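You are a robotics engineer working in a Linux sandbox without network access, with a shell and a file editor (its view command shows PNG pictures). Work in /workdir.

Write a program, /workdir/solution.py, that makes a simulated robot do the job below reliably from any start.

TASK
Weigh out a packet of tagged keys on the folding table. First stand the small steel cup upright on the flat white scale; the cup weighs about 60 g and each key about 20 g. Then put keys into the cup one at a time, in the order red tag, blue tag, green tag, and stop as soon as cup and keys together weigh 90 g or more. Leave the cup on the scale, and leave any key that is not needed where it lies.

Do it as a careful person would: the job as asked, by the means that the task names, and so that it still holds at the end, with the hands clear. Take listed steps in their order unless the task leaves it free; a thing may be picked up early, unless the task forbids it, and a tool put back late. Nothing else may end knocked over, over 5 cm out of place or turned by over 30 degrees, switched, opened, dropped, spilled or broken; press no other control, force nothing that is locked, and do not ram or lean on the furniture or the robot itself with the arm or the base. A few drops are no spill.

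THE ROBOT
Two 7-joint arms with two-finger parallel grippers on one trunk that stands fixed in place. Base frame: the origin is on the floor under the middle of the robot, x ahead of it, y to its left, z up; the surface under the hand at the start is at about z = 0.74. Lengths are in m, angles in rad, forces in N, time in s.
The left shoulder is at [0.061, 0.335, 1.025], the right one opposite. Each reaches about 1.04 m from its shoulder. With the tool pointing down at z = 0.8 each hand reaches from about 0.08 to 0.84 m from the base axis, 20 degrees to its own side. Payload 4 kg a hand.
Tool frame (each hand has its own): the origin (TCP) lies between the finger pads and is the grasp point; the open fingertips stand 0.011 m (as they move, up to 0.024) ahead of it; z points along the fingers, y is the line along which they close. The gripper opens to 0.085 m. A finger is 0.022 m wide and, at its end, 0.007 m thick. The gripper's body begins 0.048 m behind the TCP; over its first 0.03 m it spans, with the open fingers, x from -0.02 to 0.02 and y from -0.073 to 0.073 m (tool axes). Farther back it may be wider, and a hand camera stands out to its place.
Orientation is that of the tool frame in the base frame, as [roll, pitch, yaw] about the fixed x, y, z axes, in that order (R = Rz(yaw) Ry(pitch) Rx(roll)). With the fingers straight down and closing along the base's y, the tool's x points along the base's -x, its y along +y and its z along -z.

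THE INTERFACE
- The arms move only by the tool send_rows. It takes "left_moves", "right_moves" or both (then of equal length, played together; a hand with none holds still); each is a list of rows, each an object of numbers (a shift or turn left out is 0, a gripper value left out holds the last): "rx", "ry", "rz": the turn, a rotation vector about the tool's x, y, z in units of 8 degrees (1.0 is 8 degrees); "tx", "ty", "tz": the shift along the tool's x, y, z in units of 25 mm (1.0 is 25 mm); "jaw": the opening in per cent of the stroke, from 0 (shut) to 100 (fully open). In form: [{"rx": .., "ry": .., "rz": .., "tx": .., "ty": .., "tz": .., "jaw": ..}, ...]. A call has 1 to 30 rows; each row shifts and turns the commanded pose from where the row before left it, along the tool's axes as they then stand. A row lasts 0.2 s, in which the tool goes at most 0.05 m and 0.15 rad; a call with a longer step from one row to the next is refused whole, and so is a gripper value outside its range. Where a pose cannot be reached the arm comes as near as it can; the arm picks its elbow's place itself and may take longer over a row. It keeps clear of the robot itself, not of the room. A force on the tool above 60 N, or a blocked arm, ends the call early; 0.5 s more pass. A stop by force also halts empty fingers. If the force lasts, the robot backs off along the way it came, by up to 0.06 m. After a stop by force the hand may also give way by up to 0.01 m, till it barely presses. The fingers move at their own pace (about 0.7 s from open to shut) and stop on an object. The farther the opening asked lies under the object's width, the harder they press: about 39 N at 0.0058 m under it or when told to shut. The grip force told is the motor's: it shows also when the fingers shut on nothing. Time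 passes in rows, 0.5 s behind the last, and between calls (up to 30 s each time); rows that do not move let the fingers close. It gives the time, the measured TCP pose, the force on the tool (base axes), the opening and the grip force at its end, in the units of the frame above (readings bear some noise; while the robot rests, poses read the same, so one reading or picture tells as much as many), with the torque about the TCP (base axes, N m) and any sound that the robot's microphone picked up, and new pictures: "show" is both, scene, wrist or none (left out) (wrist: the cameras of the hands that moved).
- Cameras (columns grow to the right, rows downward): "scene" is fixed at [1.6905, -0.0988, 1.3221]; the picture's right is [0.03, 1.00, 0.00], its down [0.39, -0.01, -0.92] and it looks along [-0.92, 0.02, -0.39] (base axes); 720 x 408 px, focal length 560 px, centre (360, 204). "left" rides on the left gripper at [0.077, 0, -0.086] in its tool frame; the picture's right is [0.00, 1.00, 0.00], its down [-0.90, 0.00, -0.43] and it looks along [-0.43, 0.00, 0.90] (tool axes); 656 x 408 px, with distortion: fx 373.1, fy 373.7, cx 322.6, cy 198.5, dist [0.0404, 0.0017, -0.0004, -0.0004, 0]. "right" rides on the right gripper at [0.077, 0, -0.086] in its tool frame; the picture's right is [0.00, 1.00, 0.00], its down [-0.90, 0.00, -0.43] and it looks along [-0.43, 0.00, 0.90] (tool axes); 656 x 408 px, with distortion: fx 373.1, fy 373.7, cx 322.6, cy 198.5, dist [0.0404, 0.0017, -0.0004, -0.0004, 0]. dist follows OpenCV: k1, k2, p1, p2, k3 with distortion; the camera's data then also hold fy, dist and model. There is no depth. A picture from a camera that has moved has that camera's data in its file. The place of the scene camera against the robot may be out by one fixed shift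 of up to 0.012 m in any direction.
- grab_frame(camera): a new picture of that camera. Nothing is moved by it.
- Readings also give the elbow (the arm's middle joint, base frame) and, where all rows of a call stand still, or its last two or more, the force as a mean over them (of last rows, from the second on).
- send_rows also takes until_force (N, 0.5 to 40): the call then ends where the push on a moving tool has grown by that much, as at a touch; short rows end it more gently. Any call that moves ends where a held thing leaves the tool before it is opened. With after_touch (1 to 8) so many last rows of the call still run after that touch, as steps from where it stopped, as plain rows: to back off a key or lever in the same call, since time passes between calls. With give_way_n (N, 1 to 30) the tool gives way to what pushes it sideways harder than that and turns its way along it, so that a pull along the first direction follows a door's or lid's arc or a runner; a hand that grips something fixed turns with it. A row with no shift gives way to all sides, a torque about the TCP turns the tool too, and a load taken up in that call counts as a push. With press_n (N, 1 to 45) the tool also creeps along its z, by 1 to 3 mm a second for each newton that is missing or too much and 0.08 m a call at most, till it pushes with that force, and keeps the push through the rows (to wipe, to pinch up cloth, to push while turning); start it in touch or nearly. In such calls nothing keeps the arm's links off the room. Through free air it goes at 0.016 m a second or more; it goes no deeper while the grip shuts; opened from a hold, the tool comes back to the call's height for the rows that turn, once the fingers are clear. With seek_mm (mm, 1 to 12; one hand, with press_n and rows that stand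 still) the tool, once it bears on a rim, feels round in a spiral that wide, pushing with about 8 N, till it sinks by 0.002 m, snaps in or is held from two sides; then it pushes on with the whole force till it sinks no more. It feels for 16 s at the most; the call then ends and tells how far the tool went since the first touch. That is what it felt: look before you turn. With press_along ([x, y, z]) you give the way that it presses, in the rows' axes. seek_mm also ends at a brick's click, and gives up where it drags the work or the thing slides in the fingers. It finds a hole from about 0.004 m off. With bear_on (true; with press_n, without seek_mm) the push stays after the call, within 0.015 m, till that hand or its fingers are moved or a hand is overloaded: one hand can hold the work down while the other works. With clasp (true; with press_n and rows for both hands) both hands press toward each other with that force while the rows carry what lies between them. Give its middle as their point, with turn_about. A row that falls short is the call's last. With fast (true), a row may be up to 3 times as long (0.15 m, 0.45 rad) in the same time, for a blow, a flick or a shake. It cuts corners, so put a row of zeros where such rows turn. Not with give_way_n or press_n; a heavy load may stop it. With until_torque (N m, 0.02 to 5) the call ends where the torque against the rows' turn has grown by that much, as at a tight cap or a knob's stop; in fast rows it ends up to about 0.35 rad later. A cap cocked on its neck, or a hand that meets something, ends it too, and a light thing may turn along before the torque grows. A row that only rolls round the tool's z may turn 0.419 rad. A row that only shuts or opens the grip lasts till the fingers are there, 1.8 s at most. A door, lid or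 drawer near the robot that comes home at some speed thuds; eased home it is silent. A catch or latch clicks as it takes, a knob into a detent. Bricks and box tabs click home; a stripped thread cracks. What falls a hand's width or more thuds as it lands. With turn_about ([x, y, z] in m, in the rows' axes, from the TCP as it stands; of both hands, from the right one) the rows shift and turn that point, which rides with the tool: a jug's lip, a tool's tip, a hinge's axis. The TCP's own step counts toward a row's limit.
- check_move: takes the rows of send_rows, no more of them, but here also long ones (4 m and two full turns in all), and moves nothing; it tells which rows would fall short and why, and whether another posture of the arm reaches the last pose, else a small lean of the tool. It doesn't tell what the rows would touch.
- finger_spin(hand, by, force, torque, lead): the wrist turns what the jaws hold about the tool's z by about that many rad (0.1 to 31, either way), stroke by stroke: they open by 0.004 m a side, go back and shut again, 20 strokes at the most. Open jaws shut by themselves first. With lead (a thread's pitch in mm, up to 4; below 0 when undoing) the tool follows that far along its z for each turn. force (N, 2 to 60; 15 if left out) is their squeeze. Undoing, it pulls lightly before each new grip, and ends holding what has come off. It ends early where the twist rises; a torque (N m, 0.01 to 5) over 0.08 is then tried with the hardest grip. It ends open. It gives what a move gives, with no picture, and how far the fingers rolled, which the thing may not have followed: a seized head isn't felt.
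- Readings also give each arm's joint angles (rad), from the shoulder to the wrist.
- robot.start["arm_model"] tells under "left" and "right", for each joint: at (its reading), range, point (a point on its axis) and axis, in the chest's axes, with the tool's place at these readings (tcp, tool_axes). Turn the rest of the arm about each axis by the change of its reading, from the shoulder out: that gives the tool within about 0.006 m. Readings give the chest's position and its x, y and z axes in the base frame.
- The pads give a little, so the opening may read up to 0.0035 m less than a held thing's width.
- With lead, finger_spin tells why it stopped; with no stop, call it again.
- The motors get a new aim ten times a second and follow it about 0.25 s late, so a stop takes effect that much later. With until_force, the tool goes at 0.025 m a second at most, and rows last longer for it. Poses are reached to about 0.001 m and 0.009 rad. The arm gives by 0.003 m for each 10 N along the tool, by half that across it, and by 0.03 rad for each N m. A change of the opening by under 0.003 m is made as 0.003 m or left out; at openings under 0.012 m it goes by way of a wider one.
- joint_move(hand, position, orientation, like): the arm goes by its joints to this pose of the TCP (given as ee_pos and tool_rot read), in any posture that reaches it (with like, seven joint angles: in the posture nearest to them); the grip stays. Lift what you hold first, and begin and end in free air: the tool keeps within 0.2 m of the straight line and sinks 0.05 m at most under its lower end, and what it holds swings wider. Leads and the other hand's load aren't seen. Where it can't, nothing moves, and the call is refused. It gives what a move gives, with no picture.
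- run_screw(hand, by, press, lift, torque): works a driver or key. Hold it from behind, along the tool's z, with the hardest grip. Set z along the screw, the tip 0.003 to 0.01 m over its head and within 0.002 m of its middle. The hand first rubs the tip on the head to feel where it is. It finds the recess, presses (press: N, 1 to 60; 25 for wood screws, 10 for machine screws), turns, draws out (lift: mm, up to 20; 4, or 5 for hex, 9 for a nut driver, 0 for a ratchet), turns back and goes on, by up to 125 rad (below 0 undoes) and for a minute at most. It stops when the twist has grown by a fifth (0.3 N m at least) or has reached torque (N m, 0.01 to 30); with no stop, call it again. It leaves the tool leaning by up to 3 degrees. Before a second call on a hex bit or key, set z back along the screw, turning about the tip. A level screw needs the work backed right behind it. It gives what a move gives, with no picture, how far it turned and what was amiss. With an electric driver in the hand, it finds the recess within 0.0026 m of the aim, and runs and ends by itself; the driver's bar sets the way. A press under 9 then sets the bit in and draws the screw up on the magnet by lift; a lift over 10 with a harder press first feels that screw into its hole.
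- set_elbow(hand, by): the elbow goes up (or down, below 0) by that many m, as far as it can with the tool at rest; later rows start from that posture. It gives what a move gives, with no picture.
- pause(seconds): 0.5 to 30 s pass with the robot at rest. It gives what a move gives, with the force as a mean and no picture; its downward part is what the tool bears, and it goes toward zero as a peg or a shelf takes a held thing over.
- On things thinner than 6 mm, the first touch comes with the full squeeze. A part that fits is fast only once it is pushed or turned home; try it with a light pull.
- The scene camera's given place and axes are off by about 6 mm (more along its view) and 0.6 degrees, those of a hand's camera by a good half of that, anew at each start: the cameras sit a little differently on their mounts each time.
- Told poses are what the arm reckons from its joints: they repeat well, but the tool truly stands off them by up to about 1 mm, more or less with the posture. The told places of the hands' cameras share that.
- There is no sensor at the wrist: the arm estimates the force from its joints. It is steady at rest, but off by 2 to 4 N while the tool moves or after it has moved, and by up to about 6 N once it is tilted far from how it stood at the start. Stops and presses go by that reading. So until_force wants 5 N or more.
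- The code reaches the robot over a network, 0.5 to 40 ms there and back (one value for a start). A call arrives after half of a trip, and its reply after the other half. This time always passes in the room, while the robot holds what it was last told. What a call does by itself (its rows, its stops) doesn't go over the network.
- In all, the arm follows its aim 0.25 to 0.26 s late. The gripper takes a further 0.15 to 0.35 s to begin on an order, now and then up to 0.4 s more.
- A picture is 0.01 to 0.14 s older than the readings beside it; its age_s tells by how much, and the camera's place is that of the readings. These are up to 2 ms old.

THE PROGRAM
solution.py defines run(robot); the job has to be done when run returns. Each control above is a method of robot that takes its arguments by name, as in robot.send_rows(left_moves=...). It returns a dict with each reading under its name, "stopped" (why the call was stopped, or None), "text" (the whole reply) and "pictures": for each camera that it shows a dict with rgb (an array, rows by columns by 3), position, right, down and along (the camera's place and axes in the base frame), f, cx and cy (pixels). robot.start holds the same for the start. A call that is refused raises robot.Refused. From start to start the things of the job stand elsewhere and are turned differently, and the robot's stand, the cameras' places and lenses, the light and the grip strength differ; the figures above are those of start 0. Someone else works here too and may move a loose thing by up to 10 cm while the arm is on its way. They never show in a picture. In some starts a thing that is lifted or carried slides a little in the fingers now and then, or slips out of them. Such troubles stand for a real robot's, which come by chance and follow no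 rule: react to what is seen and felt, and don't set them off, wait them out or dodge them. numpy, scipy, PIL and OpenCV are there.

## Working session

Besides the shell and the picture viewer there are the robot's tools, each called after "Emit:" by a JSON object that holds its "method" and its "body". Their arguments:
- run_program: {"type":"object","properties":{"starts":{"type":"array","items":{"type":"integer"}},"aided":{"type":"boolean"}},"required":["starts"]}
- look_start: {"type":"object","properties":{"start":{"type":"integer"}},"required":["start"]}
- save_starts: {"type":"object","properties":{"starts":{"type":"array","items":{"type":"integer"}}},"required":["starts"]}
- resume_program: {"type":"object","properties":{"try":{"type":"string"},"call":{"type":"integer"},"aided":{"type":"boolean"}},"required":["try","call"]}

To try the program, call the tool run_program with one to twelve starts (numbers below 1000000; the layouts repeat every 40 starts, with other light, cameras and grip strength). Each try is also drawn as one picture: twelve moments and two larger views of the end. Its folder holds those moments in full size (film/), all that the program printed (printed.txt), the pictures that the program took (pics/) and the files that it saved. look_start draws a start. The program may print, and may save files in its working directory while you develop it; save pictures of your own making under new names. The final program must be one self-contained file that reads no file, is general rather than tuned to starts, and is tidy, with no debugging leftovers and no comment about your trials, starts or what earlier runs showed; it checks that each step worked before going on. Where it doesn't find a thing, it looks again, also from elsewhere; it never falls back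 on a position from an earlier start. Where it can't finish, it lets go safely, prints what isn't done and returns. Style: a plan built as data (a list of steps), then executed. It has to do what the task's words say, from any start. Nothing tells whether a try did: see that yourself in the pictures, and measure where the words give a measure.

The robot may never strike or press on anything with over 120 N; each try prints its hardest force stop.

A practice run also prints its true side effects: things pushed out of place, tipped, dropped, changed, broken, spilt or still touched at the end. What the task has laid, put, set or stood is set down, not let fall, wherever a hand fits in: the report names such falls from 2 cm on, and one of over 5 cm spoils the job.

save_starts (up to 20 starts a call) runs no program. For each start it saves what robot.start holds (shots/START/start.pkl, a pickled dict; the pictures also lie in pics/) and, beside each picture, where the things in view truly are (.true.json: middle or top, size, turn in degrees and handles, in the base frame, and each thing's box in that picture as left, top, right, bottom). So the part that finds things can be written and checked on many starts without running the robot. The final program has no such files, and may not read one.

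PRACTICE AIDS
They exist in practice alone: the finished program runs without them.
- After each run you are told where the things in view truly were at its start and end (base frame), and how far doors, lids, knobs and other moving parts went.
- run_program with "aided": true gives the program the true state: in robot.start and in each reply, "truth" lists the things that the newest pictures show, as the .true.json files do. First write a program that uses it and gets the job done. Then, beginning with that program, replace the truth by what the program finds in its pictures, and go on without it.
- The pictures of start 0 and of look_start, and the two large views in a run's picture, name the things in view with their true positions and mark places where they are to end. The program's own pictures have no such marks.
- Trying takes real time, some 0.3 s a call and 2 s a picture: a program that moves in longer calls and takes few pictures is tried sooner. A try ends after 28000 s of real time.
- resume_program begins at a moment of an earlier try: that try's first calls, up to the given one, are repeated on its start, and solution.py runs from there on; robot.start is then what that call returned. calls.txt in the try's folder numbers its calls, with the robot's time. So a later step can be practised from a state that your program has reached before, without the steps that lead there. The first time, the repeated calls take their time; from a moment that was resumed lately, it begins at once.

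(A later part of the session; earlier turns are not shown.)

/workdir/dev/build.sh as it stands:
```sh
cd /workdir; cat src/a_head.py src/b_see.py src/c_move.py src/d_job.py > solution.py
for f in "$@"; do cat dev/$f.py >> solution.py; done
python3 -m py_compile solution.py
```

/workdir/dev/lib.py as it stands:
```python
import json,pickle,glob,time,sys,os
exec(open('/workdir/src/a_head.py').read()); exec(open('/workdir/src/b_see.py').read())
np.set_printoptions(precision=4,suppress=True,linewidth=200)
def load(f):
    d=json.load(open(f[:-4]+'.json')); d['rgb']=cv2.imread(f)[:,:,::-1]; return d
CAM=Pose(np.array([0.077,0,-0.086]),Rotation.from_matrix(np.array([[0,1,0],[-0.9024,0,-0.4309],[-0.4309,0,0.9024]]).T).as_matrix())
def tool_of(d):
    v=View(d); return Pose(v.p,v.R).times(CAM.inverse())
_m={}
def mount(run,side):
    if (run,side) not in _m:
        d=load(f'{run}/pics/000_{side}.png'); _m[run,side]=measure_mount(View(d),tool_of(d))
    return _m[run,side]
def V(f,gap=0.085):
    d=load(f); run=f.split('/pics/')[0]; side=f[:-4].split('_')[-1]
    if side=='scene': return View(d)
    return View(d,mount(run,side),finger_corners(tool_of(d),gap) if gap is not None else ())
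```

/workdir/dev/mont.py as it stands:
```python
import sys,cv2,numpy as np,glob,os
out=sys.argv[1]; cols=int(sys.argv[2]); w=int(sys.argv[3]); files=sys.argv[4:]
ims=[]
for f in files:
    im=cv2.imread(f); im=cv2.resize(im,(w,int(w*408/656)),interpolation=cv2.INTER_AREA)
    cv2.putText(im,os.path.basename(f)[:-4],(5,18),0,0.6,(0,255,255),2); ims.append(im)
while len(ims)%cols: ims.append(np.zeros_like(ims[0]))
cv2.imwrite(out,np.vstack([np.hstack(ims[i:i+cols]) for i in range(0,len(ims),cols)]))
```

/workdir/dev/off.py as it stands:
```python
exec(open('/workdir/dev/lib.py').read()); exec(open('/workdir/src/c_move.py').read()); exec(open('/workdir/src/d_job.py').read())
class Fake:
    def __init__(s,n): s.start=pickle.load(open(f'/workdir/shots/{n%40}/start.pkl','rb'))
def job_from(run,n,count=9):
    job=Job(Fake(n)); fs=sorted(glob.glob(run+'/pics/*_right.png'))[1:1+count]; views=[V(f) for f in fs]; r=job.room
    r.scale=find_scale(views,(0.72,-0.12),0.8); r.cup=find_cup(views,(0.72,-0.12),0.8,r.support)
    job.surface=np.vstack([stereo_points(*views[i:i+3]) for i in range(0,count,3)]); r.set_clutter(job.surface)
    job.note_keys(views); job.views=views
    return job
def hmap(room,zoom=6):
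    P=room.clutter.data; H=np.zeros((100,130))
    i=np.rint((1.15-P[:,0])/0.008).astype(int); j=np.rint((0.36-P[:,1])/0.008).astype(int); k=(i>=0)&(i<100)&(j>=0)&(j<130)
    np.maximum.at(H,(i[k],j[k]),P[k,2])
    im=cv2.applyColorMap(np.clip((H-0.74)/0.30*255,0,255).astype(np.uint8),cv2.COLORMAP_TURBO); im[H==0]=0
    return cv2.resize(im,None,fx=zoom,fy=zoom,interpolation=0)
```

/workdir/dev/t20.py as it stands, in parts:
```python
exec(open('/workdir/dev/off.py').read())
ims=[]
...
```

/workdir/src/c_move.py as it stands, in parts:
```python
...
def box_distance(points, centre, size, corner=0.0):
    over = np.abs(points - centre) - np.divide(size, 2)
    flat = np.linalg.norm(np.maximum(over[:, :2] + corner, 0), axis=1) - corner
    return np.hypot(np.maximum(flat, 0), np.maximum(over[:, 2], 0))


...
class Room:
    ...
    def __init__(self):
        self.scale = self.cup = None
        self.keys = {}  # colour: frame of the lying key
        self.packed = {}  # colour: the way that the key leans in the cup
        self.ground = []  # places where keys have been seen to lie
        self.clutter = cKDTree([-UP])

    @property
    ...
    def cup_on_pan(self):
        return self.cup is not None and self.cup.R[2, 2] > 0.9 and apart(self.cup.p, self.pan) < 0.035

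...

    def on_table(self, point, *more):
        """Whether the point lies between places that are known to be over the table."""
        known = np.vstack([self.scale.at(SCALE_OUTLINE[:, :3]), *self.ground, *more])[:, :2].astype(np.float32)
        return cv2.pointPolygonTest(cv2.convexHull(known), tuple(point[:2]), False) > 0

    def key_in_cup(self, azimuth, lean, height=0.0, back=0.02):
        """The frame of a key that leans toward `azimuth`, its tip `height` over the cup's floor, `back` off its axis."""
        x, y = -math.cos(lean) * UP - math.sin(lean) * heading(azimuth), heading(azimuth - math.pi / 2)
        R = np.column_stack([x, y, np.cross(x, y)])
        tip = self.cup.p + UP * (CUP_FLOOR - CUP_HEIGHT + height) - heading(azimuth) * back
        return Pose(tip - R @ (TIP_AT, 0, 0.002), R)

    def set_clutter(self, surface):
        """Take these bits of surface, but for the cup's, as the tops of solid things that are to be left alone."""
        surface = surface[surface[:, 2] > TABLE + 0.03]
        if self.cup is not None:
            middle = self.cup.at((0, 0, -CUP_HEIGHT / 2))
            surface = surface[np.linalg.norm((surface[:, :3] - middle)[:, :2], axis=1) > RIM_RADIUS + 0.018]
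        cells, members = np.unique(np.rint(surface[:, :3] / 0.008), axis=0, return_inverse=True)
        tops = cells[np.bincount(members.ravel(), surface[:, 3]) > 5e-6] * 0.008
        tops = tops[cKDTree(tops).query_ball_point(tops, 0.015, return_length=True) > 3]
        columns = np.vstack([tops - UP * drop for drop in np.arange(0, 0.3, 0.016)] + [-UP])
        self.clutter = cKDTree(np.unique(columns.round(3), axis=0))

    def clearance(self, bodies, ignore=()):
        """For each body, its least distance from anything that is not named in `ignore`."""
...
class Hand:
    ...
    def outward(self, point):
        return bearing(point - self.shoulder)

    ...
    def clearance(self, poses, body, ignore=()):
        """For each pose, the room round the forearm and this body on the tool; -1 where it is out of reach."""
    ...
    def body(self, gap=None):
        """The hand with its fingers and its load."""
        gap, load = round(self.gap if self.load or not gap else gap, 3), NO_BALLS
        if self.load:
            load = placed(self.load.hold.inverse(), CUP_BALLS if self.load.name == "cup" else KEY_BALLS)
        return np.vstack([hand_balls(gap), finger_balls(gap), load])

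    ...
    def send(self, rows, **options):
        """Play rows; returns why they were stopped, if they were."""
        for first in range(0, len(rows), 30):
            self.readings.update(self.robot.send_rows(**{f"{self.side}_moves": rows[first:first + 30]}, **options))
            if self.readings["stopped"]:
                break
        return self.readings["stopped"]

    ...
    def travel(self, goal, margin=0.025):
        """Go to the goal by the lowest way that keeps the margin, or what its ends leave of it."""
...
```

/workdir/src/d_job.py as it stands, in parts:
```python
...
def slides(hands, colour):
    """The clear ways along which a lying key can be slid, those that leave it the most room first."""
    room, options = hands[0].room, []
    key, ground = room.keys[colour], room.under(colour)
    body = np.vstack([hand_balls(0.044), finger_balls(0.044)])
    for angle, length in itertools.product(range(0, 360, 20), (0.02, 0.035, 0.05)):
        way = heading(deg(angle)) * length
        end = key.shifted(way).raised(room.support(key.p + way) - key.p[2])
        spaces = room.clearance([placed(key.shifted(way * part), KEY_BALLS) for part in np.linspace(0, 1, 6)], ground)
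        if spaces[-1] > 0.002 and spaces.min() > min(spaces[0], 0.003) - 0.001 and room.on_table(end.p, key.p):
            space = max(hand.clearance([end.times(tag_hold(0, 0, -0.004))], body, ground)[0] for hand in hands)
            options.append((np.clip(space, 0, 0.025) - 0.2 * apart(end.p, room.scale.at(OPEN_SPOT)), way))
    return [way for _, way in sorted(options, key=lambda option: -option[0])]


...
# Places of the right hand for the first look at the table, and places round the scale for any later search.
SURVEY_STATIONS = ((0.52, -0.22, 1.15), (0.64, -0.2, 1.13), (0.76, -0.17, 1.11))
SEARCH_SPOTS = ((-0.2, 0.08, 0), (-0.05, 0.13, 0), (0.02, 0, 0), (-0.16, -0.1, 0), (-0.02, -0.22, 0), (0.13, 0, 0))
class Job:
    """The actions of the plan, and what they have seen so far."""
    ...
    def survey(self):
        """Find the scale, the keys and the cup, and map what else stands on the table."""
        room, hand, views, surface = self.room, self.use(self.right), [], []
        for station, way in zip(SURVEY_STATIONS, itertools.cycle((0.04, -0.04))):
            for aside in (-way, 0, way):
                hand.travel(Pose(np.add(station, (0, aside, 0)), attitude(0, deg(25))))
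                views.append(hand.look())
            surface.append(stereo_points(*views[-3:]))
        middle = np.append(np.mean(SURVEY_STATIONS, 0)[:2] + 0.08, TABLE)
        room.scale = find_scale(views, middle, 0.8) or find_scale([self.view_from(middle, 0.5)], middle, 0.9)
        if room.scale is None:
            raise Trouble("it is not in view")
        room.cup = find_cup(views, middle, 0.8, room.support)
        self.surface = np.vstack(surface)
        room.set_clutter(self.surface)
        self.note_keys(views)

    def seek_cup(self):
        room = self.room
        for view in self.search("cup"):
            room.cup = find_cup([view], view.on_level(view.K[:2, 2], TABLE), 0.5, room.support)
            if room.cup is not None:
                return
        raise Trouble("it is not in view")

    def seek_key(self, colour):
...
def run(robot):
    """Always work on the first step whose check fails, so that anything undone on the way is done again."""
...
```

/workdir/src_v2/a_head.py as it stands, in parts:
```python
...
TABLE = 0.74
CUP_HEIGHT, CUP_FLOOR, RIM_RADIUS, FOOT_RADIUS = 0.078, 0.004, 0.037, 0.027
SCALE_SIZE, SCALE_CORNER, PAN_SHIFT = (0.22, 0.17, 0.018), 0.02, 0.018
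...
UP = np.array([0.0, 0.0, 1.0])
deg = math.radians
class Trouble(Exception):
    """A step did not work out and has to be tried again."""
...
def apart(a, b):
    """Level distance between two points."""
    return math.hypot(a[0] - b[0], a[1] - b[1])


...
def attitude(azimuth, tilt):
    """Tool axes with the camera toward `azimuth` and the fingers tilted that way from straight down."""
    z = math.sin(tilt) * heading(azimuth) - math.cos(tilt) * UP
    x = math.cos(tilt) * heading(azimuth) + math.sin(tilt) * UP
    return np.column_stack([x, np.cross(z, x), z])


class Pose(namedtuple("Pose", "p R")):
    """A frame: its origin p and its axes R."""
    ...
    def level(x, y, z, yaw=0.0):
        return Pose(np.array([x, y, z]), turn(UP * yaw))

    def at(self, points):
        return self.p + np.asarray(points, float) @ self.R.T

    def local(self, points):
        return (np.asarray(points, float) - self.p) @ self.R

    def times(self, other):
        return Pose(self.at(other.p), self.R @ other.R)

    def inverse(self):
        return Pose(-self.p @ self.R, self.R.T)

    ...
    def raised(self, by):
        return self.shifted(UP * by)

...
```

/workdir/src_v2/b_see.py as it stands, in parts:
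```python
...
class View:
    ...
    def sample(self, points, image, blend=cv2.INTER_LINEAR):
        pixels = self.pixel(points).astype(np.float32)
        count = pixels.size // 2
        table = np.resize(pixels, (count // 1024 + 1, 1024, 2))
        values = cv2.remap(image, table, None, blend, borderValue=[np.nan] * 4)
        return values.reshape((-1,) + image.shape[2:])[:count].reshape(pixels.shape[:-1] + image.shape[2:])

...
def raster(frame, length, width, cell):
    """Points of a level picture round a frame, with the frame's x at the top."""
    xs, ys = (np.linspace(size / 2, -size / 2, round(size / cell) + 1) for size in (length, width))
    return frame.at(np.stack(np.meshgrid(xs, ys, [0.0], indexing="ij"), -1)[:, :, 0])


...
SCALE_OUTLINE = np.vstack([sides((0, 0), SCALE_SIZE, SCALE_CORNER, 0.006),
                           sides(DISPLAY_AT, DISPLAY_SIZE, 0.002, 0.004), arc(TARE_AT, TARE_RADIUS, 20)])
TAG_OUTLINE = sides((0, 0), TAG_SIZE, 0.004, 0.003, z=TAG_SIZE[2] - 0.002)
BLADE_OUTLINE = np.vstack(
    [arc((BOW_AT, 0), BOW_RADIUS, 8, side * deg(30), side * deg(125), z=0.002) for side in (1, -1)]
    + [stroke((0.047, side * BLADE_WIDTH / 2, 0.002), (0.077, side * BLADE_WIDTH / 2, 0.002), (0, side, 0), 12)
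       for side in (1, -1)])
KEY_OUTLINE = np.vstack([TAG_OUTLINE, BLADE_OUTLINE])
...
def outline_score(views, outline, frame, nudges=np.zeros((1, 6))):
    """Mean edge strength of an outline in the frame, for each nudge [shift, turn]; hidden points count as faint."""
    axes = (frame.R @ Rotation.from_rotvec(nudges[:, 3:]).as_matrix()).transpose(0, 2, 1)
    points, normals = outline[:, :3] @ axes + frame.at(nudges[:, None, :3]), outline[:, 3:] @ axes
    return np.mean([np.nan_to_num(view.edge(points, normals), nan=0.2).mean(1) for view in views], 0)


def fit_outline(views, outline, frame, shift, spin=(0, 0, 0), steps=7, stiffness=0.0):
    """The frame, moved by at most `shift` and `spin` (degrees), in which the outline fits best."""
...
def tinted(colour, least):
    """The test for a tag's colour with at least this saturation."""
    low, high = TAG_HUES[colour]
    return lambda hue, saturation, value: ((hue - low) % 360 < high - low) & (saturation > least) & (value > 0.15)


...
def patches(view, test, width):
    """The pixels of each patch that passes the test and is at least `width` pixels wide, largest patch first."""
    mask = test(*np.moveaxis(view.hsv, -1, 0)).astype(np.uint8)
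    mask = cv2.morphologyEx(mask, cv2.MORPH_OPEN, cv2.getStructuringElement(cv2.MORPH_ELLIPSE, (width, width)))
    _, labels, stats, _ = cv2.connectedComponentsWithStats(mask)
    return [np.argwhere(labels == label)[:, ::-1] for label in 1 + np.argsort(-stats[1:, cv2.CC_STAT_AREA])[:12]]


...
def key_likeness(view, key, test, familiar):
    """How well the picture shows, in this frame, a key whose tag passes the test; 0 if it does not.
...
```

View /workdir/view/m1.png

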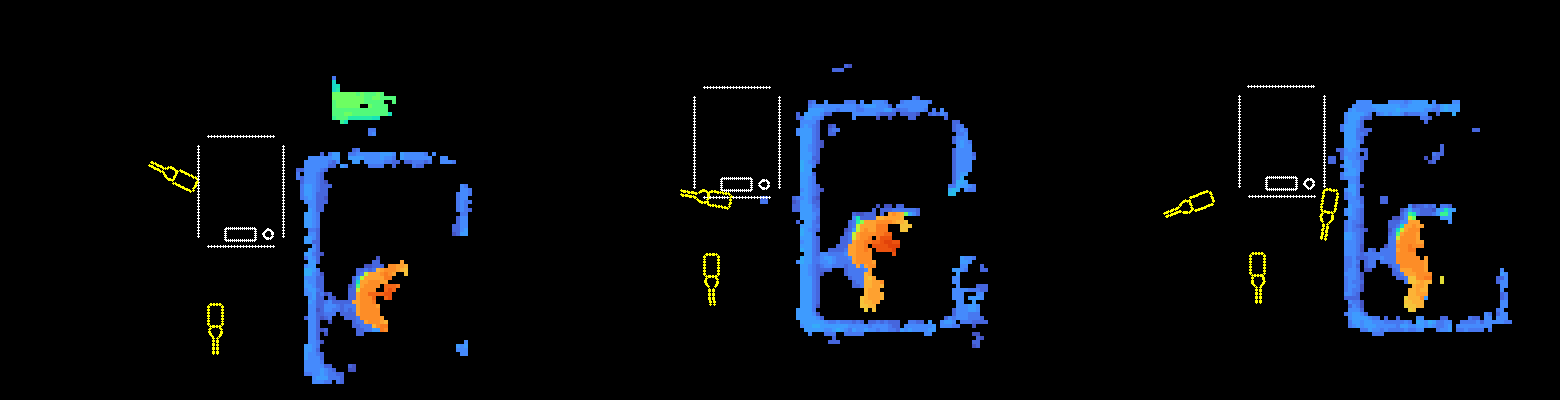

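```bash
cd /workdir && python3 - <<'E'
s=open('src/c_move.py').read()
a=s.index("    def on_table("); b=s.index("    def key_in_cup")
s=s[:a]+'''    def on_table(self, point):
        """Whether the point lies near the scale or between places where keys have lain."""
        known = np.vstack([self.scale.at(1.6 * SCALE_OUTLINE[:, :3]), *self.ground])[:, :2].astype(np.float32)
        return cv2.pointPolygonTest(cv2.convexHull(known), tuple(point[:2]), False) > 0

'''+s[b:]
a=s.index("    def set_clutter("); b=s.index("        cells, members")
s=s[:a]+'''    def map_clutter(self):
        """Take the surface, but for the scale's and the cup's, as the tops of solid things to be left alone."""
        surface = self.surface[self.surface[:, 2] > TABLE + 0.03]
        surface = surface[box_distance(self.scale.local(surface[:, :3]), (0, 0, 0.015), SCALE_SIZE) > 0.015]
        if self.cup is not None:
            surface = surface[np.linalg.norm(surface[:, :2] - self.cup.p[:2], axis=1) > RIM_RADIUS + 0.018]
        self.surface = surface
'''+s[b:]
s=s.replace('''        self.clutter = cKDTree([-UP])
''','''        self.surface, self.clutter = np.zeros((0, 4)), cKDTree([-UP])
''',1)
s=s.replace("return self.cup is not None and self.cup.R[2, 2] > 0.9 and apart(self.cup.p, self.pan) < 0.035","return self.cup is not None and apart(self.cup.p, self.pan) < 0.035")
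open('src/c_move.py','w').write(s)
s=open('src/d_job.py').read()
s=s.replace("room.on_table(end.p, key.p)","room.on_table(end.p)")
s=s.replace('''        self.surface = np.vstack(surface)
        room.set_clutter(self.surface)
''','''        room.surface = np.vstack(surface)
        room.map_clutter()
''')
s=s.replace('''            if room.cup is not None:
                return
        raise Trouble("it is not in view")
''','''            if room.cup is not None:
                return room.map_clutter()
        raise Trouble("it is not in view")
''')
s=s.replace("SURVEY_STATIONS = ((0.52, -0.22, 1.15), (0.64, -0.2, 1.13), (0.76, -0.17, 1.11))","SURVEY_STATIONS = ((0.41, -0.24, 1.15), (0.53, -0.22, 1.15), (0.64, -0.2, 1.13), (0.76, -0.17, 1.11))")
s=s.replace("middle = np.append(np.mean(SURVEY_STATIONS, 0)[:2] + 0.08, TABLE)","middle = np.append(np.mean(SURVEY_STATIONS, 0)[:2] + 0.1, TABLE)")
open('src/d_job.py','w').write(s)
s=open('dev/off.py').read()
s=s.replace("job.surface=np.vstack","r.surface=np.vstack").replace("r.set_clutter(job.surface)","r.map_clutter()")
s=s.replace("def job_from(run,n,count=9):\n","def job_from(run,n,count=None):\n    count=count or (6 if int(run.split('/')[-1][:3])<8 else 9 if int(run.split('/')[-1][:3])<13 else 12)\n")
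open('dev/off.py','w').write(s)
E
cat > dev/chaos.py <<'E'

_ik = Job.insert_key
_dropped = set()
def _insert(self, hand):
    colour = hand.load.name
    if colour in _dropped:
        return _ik(self, hand)
    _dropped.add(colour)
    rng = np.random.default_rng(int(abs(self.left.mount_error[0]) * 1e7) + len(_dropped))
    for _ in range(200):
        spot = self.room.scale.at((rng.uniform(-0.15, -0.04), rng.uniform(-0.06, 0.11), rng.uniform(0.04, 0.14)))
        pose = Pose(spot, attitude(hand.outward(spot) + rng.uniform(-1.5, 1.5), rng.uniform(0.1, 0.7)))
        if hand.clearance([pose], hand.body())[0] > 0.02:
            break
    hand.travel(pose)
    hand.send([{"jaw": 50}])
    hand.send([{"jaw": 0}])
    print("dropped", colour, self.room.scale.local(spot).round(3))
    raise Trouble("chaos")
Job.insert_key = _insert
E
sh dev/build.sh debug chaos
```

```text
(no output)
```

Emit:
{"method": "run_program", "body": {"starts": [39,3,4,5,7,9]}}

```text
start 39: the program ran to its end; ended at 344 s after 207 calls; force stops 0; side effects: none; picture: runs/013_start39/film.png
truly, at the start (base frame, m): steel cup middle [0.8, -0.3, 0.787], turned -90.0 degrees; packing scale pan top [0.838, -0.07, 0.758], turned -90.0 degrees; house key with tag middle [0.57, -0.151, 0.744], turned -61.0 degrees; house key with tag middle [0.651, 0.025, 0.744], turned 41.0 degrees; white kettle lid middle [0.603, -0.371, 0.963], turned to -0.0 degrees (shut 0.0, open 82.0); white kettle middle [0.577, -0.361, 0.862], turned 160.0 degrees; white kettle switch middle [0.588, -0.262, 0.786], turned to 0.0 degrees (shut 0.0, open 14.0); house key with tag middle [0.544, -0.02, 0.744], turned -90.0 degrees; kettle base middle [0.607, -0.371, 0.759], turned 160.0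 degrees; wicker tray middle [0.67, -0.365, 0.767], turned -90.0 degrees; kettle base plug middle [0.75, -0.538, 0.93], turned 180.0 degrees; kettle base cord middle [0.698, -0.499, 0.824]; packing scale tare button middle [0.734, -0.125, 0.759], slid to -0.0 (shut 0.0, open 0.002)
truly, at the end (base frame, m): steel cup middle [0.836, -0.072, 0.797], turned -22.0 degrees; packing scale pan top [0.838, -0.07, 0.758], turned -90.0 degrees; house key with tag middle [0.842, -0.075, 0.805], turned 49.0 degrees; house key with tag middle [0.837, -0.066, 0.808], turned -110.0 degrees; white kettle lid middle [0.603, -0.371, 0.963], turned to -0.0 degrees (shut 0.0, open 82.0); white kettle middle [0.577, -0.361, 0.862], turned 160.0 degrees; white kettle switch middle [0.588, -0.262, 0.786], turned to 0.0 degrees (shut 0.0, open 14.0); kettle base middle [0.607, -0.371, 0.759], turned 160.0 degrees
truly, parts that move: white kettle lid turns from 0 (shut) to 82 (open) degrees: -0 at the start, -0 to -0 on the way, -0 at the end; white kettle switch turns from 0 (shut) to 14 (open) degrees: 0 at the start, 0 to 0 on the way, 0 at the end; packing scale tare button slides from 0 (shut) to 2 (open) mm: -0 at the start, -0 to -0 on the way, -0 at the end
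The cup with 0 keys weighs 60 g.
dropped red [-0.144  0.088  0.127]
Setback in 'put the red key in the cup, if it is needed': chaos
The cup with 0 keys weighs 60 g.
Setback in 'put the red key in the cup, if it is needed': it has shifted in the fingers
The cup with 0 keys weighs 60 g.
Setback in 'put the red key in the cup, if it is needed': it has shifted in the fingers
The cup with 0 keys weighs 60 g.
The cup with 1 keys weighs 76 g.
dropped blue [-0.062  0.08   0.138]
Setback in 'put the blue key in the cup, if it is needed': chaos
The cup with 1 keys weighs 76 g.
The cup with 2 keys weighs 92 g.

start 3: the program ran to its end; ended at 272 s after 170 calls; force stops 0; side effects: none; picture: runs/013_start3/film.png
truly, at the start (base frame, m): steel cup middle [0.8, -0.3, 0.787], turned -90.0 degrees; packing scale pan top [0.838, -0.07, 0.758], turned -90.0 degrees; house key with tag middle [0.599, -0.084, 0.744], turned -114.0 degrees; house key with tag middle [0.675, 0.093, 0.744], turned 105.0 degrees; white kettle lid middle [0.603, -0.371, 0.963], turned to -0.0 degrees (shut 0.0, open 82.0); white kettle middle [0.577, -0.361, 0.862], turned 160.0 degrees; white kettle switch middle [0.588, -0.262, 0.786], turned to 0.0 degrees (shut 0.0, open 14.0); kettle base middle [0.607, -0.371, 0.759], turned 160.0 degrees; wicker tray middle [0.67, -0.365, 0.767], turned -90.0 degrees; kettle base plug middle [0.75, -0.538, 0.93], turned 180.0 degrees; kettle base cord middle [0.698, -0.499, 0.824]; house key with tag middle [0.544, -0.02, 0.744], turned -90.0 degrees; packing scale tare button middle [0.734, -0.125, 0.759], slid to -0.0 (shut 0.0, open 0.002)
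truly, at the end (base frame, m): steel cup middle [0.837, -0.071, 0.797], turned -22.0 degrees; packing scale pan top [0.838, -0.07, 0.758], turned -90.0 degrees; house key with tag middle [0.841, -0.069, 0.806], turned -61.0 degrees; house key with tag middle [0.836, -0.077, 0.809], turned -86.0 degrees; white kettle lid middle [0.603, -0.371, 0.963], turned to -0.0 degrees (shut 0.0, open 82.0); white kettle middle [0.577, -0.361, 0.862], turned 160.0 degrees; white kettle switch middle [0.588, -0.262, 0.786], turned to 0.0 degrees (shut 0.0, open 14.0); kettle base middle [0.607, -0.371, 0.759], turned 160.0 degrees
truly, parts that move: white kettle lid turns from 0 (shut) to 82 (open) degrees: -0 at the start, -0 to -0 on the way, -0 at the end; white kettle switch turns from 0 (shut) to 14 (open) degrees: 0 at the start, 0 to 0 on the way, 0 at the end; packing scale tare button slides from 0 (shut) to 2 (open) mm: -0 at the start, -0 to -0 on the way, -0 at the end
The cup with 0 keys weighs 60 g.
dropped red [-0.071 -0.057  0.078]
Setback in 'put the red key in the cup, if it is needed': chaos
The cup with 0 keys weighs 60 g.
The cup with 1 keys weighs 76 g.
dropped blue [-0.07   0.08   0.116]
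Setback in 'put the blue key in the cup, if it is needed': chaos
The cup with 1 keys weighs 76 g.
The cup with 2 keys weighs 92 g.

start 4: the program ran to its end; ended at 338 s after 213 calls; force stops 0; side effects: none; picture: runs/013_start4/film.png
truly, at the start (base frame, m): steel cup middle [0.85, -0.25, 0.787], turned -90.0 degrees; packing scale pan top [0.888, -0.02, 0.758], turned -90.0 degrees; house key with tag middle [0.634, -0.063, 0.744], turned -39.0 degrees; house key with tag middle [0.671, 0.179, 0.744], turned 51.0 degrees; white kettle lid middle [0.653, -0.32, 0.963], turned to -0.0 degrees (shut 0.0, open 82.0); white kettle middle [0.627, -0.31, 0.862], turned 160.0 degrees; white kettle switch middle [0.638, -0.211, 0.786], turned to 0.0 degrees (shut 0.0, open 14.0); kettle base middle [0.657, -0.321, 0.759], turned 160.0 degrees; wicker tray middle [0.72, -0.315, 0.767], turned -90.0 degrees; kettle base cord middle [0.748, -0.448, 0.824]; kettle base plug middle [0.8, -0.488, 0.93], turned -180.0 degrees; house key with tag middle [0.594, 0.03, 0.744], turned -90.0 degrees
truly, at the end (base frame, m): steel cup middle [0.885, -0.019, 0.797], turned -30.0 degrees; packing scale pan top [0.888, -0.02, 0.758], turned -90.0 degrees; house key with tag middle [0.89, -0.021, 0.806], turned -117.0 degrees; house key with tag middle [0.884, -0.017, 0.809], turned -115.0 degrees; white kettle lid middle [0.653, -0.32, 0.963], turned to -0.0 degrees (shut 0.0, open 82.0); white kettle middle [0.627, -0.31, 0.862], turned 160.0 degrees
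truly, parts that move: white kettle lid turns from 0 (shut) to 82 (open) degrees: -0 at the start, -0 to -0 on the way, -0 at the end; white kettle switch turns from 0 (shut) to 14 (open) degrees: 0 at the start, 0 to 0 on the way, 0 at the end; packing scale tare button slides from 0 (shut) to 2 (open) mm: -0 at the start, -0 to -0 on the way, -0 at the end
The cup with 0 keys weighs 60 g.
dropped red [-0.109  0.077  0.081]
Setback in 'put the red key in the cup, if it is needed': chaos
The cup with 0 keys weighs 60 g.
Setback in 'put the red key in the cup, if it is needed': no grip on it could be settled
Setback in 'put the red key in the cup, if it is needed': no grip on it could be settled
The cup with 1 keys weighs 76 g.
dropped blue [-0.148  0.041  0.061]
Setback in 'put the blue key in the cup, if it is needed': chaos
The cup with 1 keys weighs 76 g.
The cup with 2 keys weighs 92 g.

start 5: the program ran to its end; ended at 320 s after 192 calls; force stops 0; side effects: none; picture: runs/013_start5/film.png
truly, at the start (base frame, m): steel cup middle [0.8, -0.3, 0.787], turned -90.0 degrees; packing scale pan top [0.838, -0.07, 0.758], turned -90.0 degrees; house key with tag middle [0.657, -0.134, 0.744], turned -7.0 degrees; house key with tag middle [0.749, 0.105, 0.744], turned 157.0 degrees; white kettle lid middle [0.603, -0.371, 0.963], turned to -0.0 degrees (shut 0.0, open 82.0); white kettle middle [0.577, -0.361, 0.862], turned 160.0 degrees; white kettle switch middle [0.588, -0.262, 0.786], turned to 0.0 degrees (shut 0.0, open 14.0); kettle base middle [0.607, -0.371, 0.759], turned 160.0 degrees; wicker tray middle [0.67, -0.365, 0.767], turned -90.0 degrees; kettle base cord middle [0.698, -0.499, 0.824]; kettle base plug middle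 [0.75, -0.538, 0.93], turned 180.0 degrees; house key with tag middle [0.544, -0.02, 0.744], turned -90.0 degrees; packing scale tare button middle [0.734, -0.125, 0.759], slid to -0.0 (shut 0.0, open 0.002)
truly, at the end (base frame, m): steel cup middle [0.839, -0.066, 0.797], turned -20.0 degrees; packing scale pan top [0.838, -0.07, 0.758], turned -90.0 degrees; house key with tag middle [0.843, -0.066, 0.806], turned -110.0 degrees; house key with tag middle [0.837, -0.06, 0.809], turned -92.0 degrees; white kettle lid middle [0.603, -0.371, 0.963], turned to -0.0 degrees (shut 0.0, open 82.0); white kettle middle [0.577, -0.361, 0.862], turned 160.0 degrees; white kettle switch middle [0.588, -0.262, 0.786], turned to 0.0 degrees (shut 0.0, open 14.0); kettle base middle [0.607, -0.371, 0.759], turned 160.0 degrees
truly, parts that move: white kettle lid turns from 0 (shut) to 82 (open) degrees: -0 at the start, -0 to -0 on the way, -0 at the end; white kettle switch turns from 0 (shut) to 14 (open) degrees: 0 at the start, 0 to 0 on the way, 0 at the end; packing scale tare button slides from 0 (shut) to 2 (open) mm: -0 at the start, -0 to -0 on the way, -0 at the end
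The cup with 0 keys weighs 60 g.
Setback in 'put the red key in the cup, if it is needed': it is no longer where it was
dropped red [-0.118  0.084  0.114]
Setback in 'put the red key in the cup, if it is needed': chaos
The cup with 0 keys weighs 60 g.
Setback in 'put the red key in the cup, if it is needed': it is no longer where it was
Setback in 'put the red key in the cup, if it is needed': it is no longer where it was
The cup with 1 keys weighs 76 g.
dropped blue [-0.147 -0.042  0.091]
Setback in 'put the blue key in the cup, if it is needed': chaos
The cup with 1 keys weighs 76 g.
The cup with 2 keys weighs 92 g.

start 7: the program ran to its end; ended at 275 s after 177 calls; force stops 0; side effects: none; picture: runs/013_start7/film.png
truly, at the start (base frame, m): steel cup middle [0.85, -0.3, 0.787], turned -90.0 degrees; packing scale pan top [0.888, -0.07, 0.758], turned -90.0 degrees; house key with tag middle [0.654, -0.089, 0.744], turned -97.0 degrees; house key with tag middle [0.752, 0.118, 0.744], turned -61.0 degrees; white kettle lid middle [0.653, -0.371, 0.963], turned to -0.0 degrees (shut 0.0, open 82.0); white kettle middle [0.627, -0.361, 0.862], turned 160.0 degrees; white kettle switch middle [0.638, -0.262, 0.786], turned to 0.0 degrees (shut 0.0, open 14.0); house key with tag middle [0.594, -0.02, 0.744], turned -90.0 degrees
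truly, at the end (base frame, m): steel cup middle [0.888, -0.067, 0.797], turned -22.0 degrees; packing scale pan top [0.888, -0.07, 0.758], turned -90.0 degrees; house key with tag middle [0.892, -0.067, 0.806], turned -111.0 degrees; house key with tag middle [0.888, -0.06, 0.808], turned 84.0 degrees; white kettle lid middle [0.653, -0.371, 0.963], turned to -0.0 degrees (shut 0.0, open 82.0); white kettle middle [0.627, -0.361, 0.862], turned 160.0 degrees; white kettle switch middle [0.638, -0.262, 0.786], turned to 0.0 degrees (shut 0.0, open 14.0)
truly, parts that move: white kettle lid turns from 0 (shut) to 82 (open) degrees: -0 at the start, -0 to -0 on the way, -0 at the end; white kettle switch turns from 0 (shut) to 14 (open) degrees: 0 at the start, 0 to 0 on the way, 0 at the end; packing scale tare button slides from 0 (shut) to 2 (open) mm: -0 at the start, -0 to -0 on the way, -0 at the end
The cup with 0 keys weighs 60 g.
dropped red [-0.142  0.057  0.091]
Setback in 'put the red key in the cup, if it is needed': chaos
The cup with 0 keys weighs 60 g.
The cup with 1 keys weighs 76 g.
dropped blue [-0.127 -0.04   0.109]
Setback in 'put the blue key in the cup, if it is needed': chaos
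The cup with 1 keys weighs 76 g.
Setback in 'put the blue key in the cup, if it is needed': the cup is no longer on the scale
The cup with 1 keys weighs 76 g.
The cup with 2 keys weighs 92 g.

start 9: the program ran to its end; ended at 245 s after 157 calls; force stops 0; side effects: none; picture: runs/013_start9/film.png
truly, at the start (base frame, m): steel cup middle [0.8, -0.3, 0.787], turned -90.0 degrees; packing scale pan top [0.838, -0.07, 0.758], turned -90.0 degrees; house key with tag middle [0.642, -0.044, 0.744], turned -161.0 degrees; house key with tag middle [0.721, 0.129, 0.744], turned -136.0 degrees; white kettle lid middle [0.603, -0.371, 0.963], turned to -0.0 degrees (shut 0.0, open 82.0); white kettle middle [0.577, -0.361, 0.862], turned 160.0 degrees; white kettle switch middle [0.588, -0.262, 0.786], turned to 0.0 degrees (shut 0.0, open 14.0); kettle base middle [0.607, -0.371, 0.759], turned 160.0 degrees; wicker tray middle [0.67, -0.365, 0.767], turned -90.0 degrees; kettle base cord middle [0.698, -0.499, 0.824]; kettle base plug middle [0.75, -0.538, 0.93], turned 180.0 degrees; house key with tag middle [0.544, -0.02, 0.744], turned -90.0 degrees
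truly, at the end (base frame, m): steel cup middle [0.839, -0.069, 0.797], turned -21.0 degrees; packing scale pan top [0.838, -0.07, 0.758], turned -90.0 degrees; house key with tag middle [0.843, -0.072, 0.806], turned -116.0 degrees; house key with tag middle [0.835, -0.071, 0.809], turned -119.0 degrees; white kettle lid middle [0.603, -0.371, 0.963], turned to -0.0 degrees (shut 0.0, open 82.0); white kettle middle [0.577, -0.361, 0.862], turned 160.0 degrees; white kettle switch middle [0.588, -0.262, 0.786], turned to 0.0 degrees (shut 0.0, open 14.0); kettle base middle [0.607, -0.371, 0.759], turned 160.0 degrees
truly, parts that move: white kettle lid turns from 0 (shut) to 82 (open) degrees: -0 at the start, -0 to -0 on the way, -0 at the end; white kettle switch turns from 0 (shut) to 14 (open) degrees: 0 at the start, 0 to 0 on the way, 0 at the end; packing scale tare button slides from 0 (shut) to 2 (open) mm: -0 at the start, -0 to -0 on the way, -0 at the end
The cup with 0 keys weighs 60 g.
dropped red [-0.091 -0.029  0.103]
Setback in 'put the red key in the cup, if it is needed': chaos
The cup with 0 keys weighs 60 g.
The cup with 1 keys weighs 76 g.
dropped blue [-0.098  0.029  0.104]
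Setback in 'put the blue key in the cup, if it is needed': chaos
The cup with 1 keys weighs 76 g.
The cup with 2 keys weighs 92 g.
```

```bash
cd /workdir && cat > dev/setb.py <<'E'
import sys,glob,re,os
# the last picture before each setback
out=[]
for run in sys.argv[1:]:
    L=open(run+'/log.txt').read().splitlines(); fs=sorted(glob.glob(run+'/pics/*_[lr]*.png'))[2:]; i=-1; plan=''
    for j,l in enumerate(L):
        if l.strip().startswith('look '): i+=1
        if l.startswith(('plan','held')): plan=(plan+'\n      '+l[:175]).split('\n')[-2:]; plan='\n'.join(plan)
        if 'raised' in l and 'raised' not in L[j-1] and 'chaos' not in l:
            print(run,os.path.basename(fs[i]),l.strip()[:100],'\n'+plan,file=sys.stderr); out.append(fs[i])
print(' '.join(out))
E
python3 dev/mont.py view/m1.png 4 420 $(python3 dev/setb.py runs/013_start{39,4,5,7})
```

```text
runs/013_start39 114_right.png insert_key raised it has shifted in the fingers 
      plan right -8.19 [0.6625 0.0069 0.7675] hold [0.0028 0.0016 0.0275] [-0.342  -0.0819 -0.9361] az 78 gap 0.037 roll 35 slide None
      held [-0.0021  0.      0.018 ] [0.433]
runs/013_start39 142_right.png insert_key raised it has shifted in the fingers 
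      plan right -10.06 [0.6613 0.006  0.7675] hold [0.0028 0.0016 0.0275] [-0.342  -0.0819 -0.9361] az 78 gap 0.037 roll 34 slide None
      held [-0.002  -0.      0.0172] [0.4384]
runs/013_start4 118_left.png close_in raised no grip on it could be settled 
      plan left -1.62 [0.7261 0.0597 0.773 ] hold [0.0145 0.0052 0.033 ] [-0.2249 -0.2577 -0.9397] az -23 gap 0.0 roll -1 slide [-0.0536 -0.045   0.    ]
      plan left -9.0 [0.7295 0.0609 0.7675] hold [0.0128 0.0016 0.0275] [-0.342  -0.0819 -0.9361] az -58 gap 0.037 roll -50 slide None
runs/013_start4 139_left.png close_in raised no grip on it could be settled 
      plan left -1.7 [0.7265 0.0597 0.773 ] hold [0.0145 0.0051 0.033 ] [-0.2263 -0.2564 -0.9397] az -23 gap 0.0 roll -1 slide [-0.0536 -0.045   0.    ]
      plan left -8.4 [0.7309 0.0615 0.766 ] hold [ 0.0128 -0.      0.026 ] [-0.342   0.     -0.9397] az -71 gap 0.037 roll -49 slide None
runs/013_start5 079_left.png close_in raised it is no longer where it was 
      plan left -1.73 [ 0.6615 -0.086   0.7657] hold [-0.0125  0.      0.0257] [ 0.1736 -0.     -0.9848] az -97 gap 0.044 roll 118 slide None
      plan left -2.42 [ 0.6606 -0.0917  0.7671] hold [-0.0125 -0.0017  0.0271] [ 0.1736  0.0858 -0.9811] az -72 gap 0.044 roll 117 slide None
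runs/013_start5 125_left.png close_in raised it is no longer where it was 
      plan left -0.93 [ 0.5587 -0.075   0.7657] hold [-0.0125  0.      0.0257] [ 0.1736 -0.     -0.9848] az -66 gap 0.044 roll 154 slide None
      plan left -0.93 [ 0.6293 -0.013   0.7657] hold [-0.0125  0.      0.0257] [ 0.1736 -0.     -0.9848] az -131 gap 0.044 roll 81 slide None
runs/013_start5 136_left.png close_in raised it is no longer where it was 
      plan left -0.93 [ 0.6293 -0.013   0.7657] hold [-0.0125  0.      0.0257] [ 0.1736 -0.     -0.9848] az -131 gap 0.044 roll 81 slide None
      plan left -0.93 [ 0.6295 -0.0132  0.7657] hold [-0.0125  0.      0.0257] [ 0.1736 -0.     -0.9848] az -131 gap 0.044 roll 81 slide None
runs/013_start7 166_left.png insert_key raised the cup is no longer on the scale 
      plan left -5.96 [ 0.7228 -0.0974  0.766 ] hold [ 0.0128 -0.      0.026 ] [-0.342   0.     -0.9397] az -51 gap 0.044 roll -18 slide None
      plan left -6.02 [ 0.7228 -0.0957  0.766 ] hold [ 0.0128 -0.      0.026 ] [-0.342   0.     -0.9397] az -53 gap 0.044 roll -20 slide None
```

View /workdir/view/m1.png

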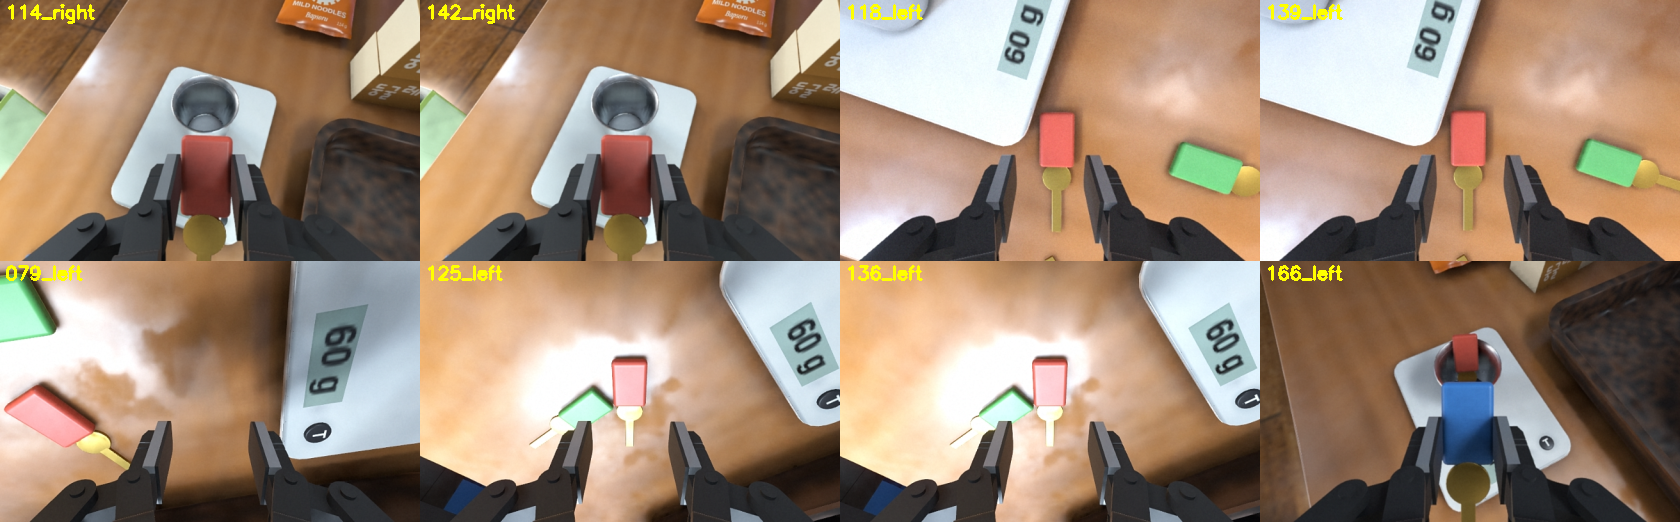

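```bash
cd /workdir && cat > dev/t21.py <<'E'
exec(open('/workdir/dev/off.py').read())
v=V('runs/013_start5/pics/125_left.png',0.044)
k=Pose.level(0.6293+0.0125*math.cos(deg(49)),-0.013+0.0125*math.sin(deg(49)),TABLE,deg(49))
tool=tool_of(load('runs/013_start5/pics/125_left.png')); k=tool.raised(-0.065).times(Pose(np.array([-0.0125,0,0.0257]),attitude(math.pi,-deg(10))).inverse()); k=Pose.level(*k.p[:2],TABLE,k.yaw)
k=fit_outline([v],KEY_OUTLINE,k,(0.006,0.006,0),(0,0,8))
print([outline_score([v],p,k) for p in (TAG_OUTLINE,BLADE_OUTLINE)])
h=v.sample(raster(k.raised(0.006),0.06,0.042,0.006),v.hsv,cv2.INTER_NEAREST)
print(h[...,0].round().astype(int)); print((h[...,1]*100).round().astype(int))
for least in (0.45,0.3,0.17,0.1): print(least,key_likeness(v,k,tinted('red',least),True),[len(p) for p in patches(v,tinted('red',least),5)])
E
python3 dev/t21.py
```

```text
[array([0.675], dtype=float32), array([0.5828], dtype=float32)]
[[ 28  27  59  60  58  59  22 132]
 [ 28  24  59  38  14  54 107 155]
 [ 27  10 356 357 357 352  25 128]
 [ 25   6 355 354 352 350 265  61]
 [ 20 343 355 354 353 352 356 287]
 [ 10 251 354 353 353 352  25  31]
 [344 284 355 355 354 354  19 244]
 [359 323 356 356 356 353  23  96]
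 [  8 343 355 356 358 356  22 113]
 [ 13 351  12  11  11  11 122 119]
 [ 13 356 268 278 281  55 333  42]]
[[43 38 28 16  8  0 20 28]
 [43 31 23  1  1  1 36 24]
 [38 13 24 23 21 18 38 43]
 [33  7 24 22 21 17  4 22]
 [20  6 25 23 21 17  1  2]
 [ 7  3 23 22 20 17  1  0]
 [ 3  3 22 22 22 19  2  0]
 [ 3  3 23 22 21 20  1  0]
 [ 5  4 19 19 18 17  0  0]
 [ 6  3 64 63 62 58  0  0]
 [ 4  2  1  0  0  0  0  0]]
0.45 0.0 [496]
0.3 0.0 [749, 112, 27, 22]
0.17 0.0 [3870]
0.1 1.5577528953552247 [4102, 126]
```

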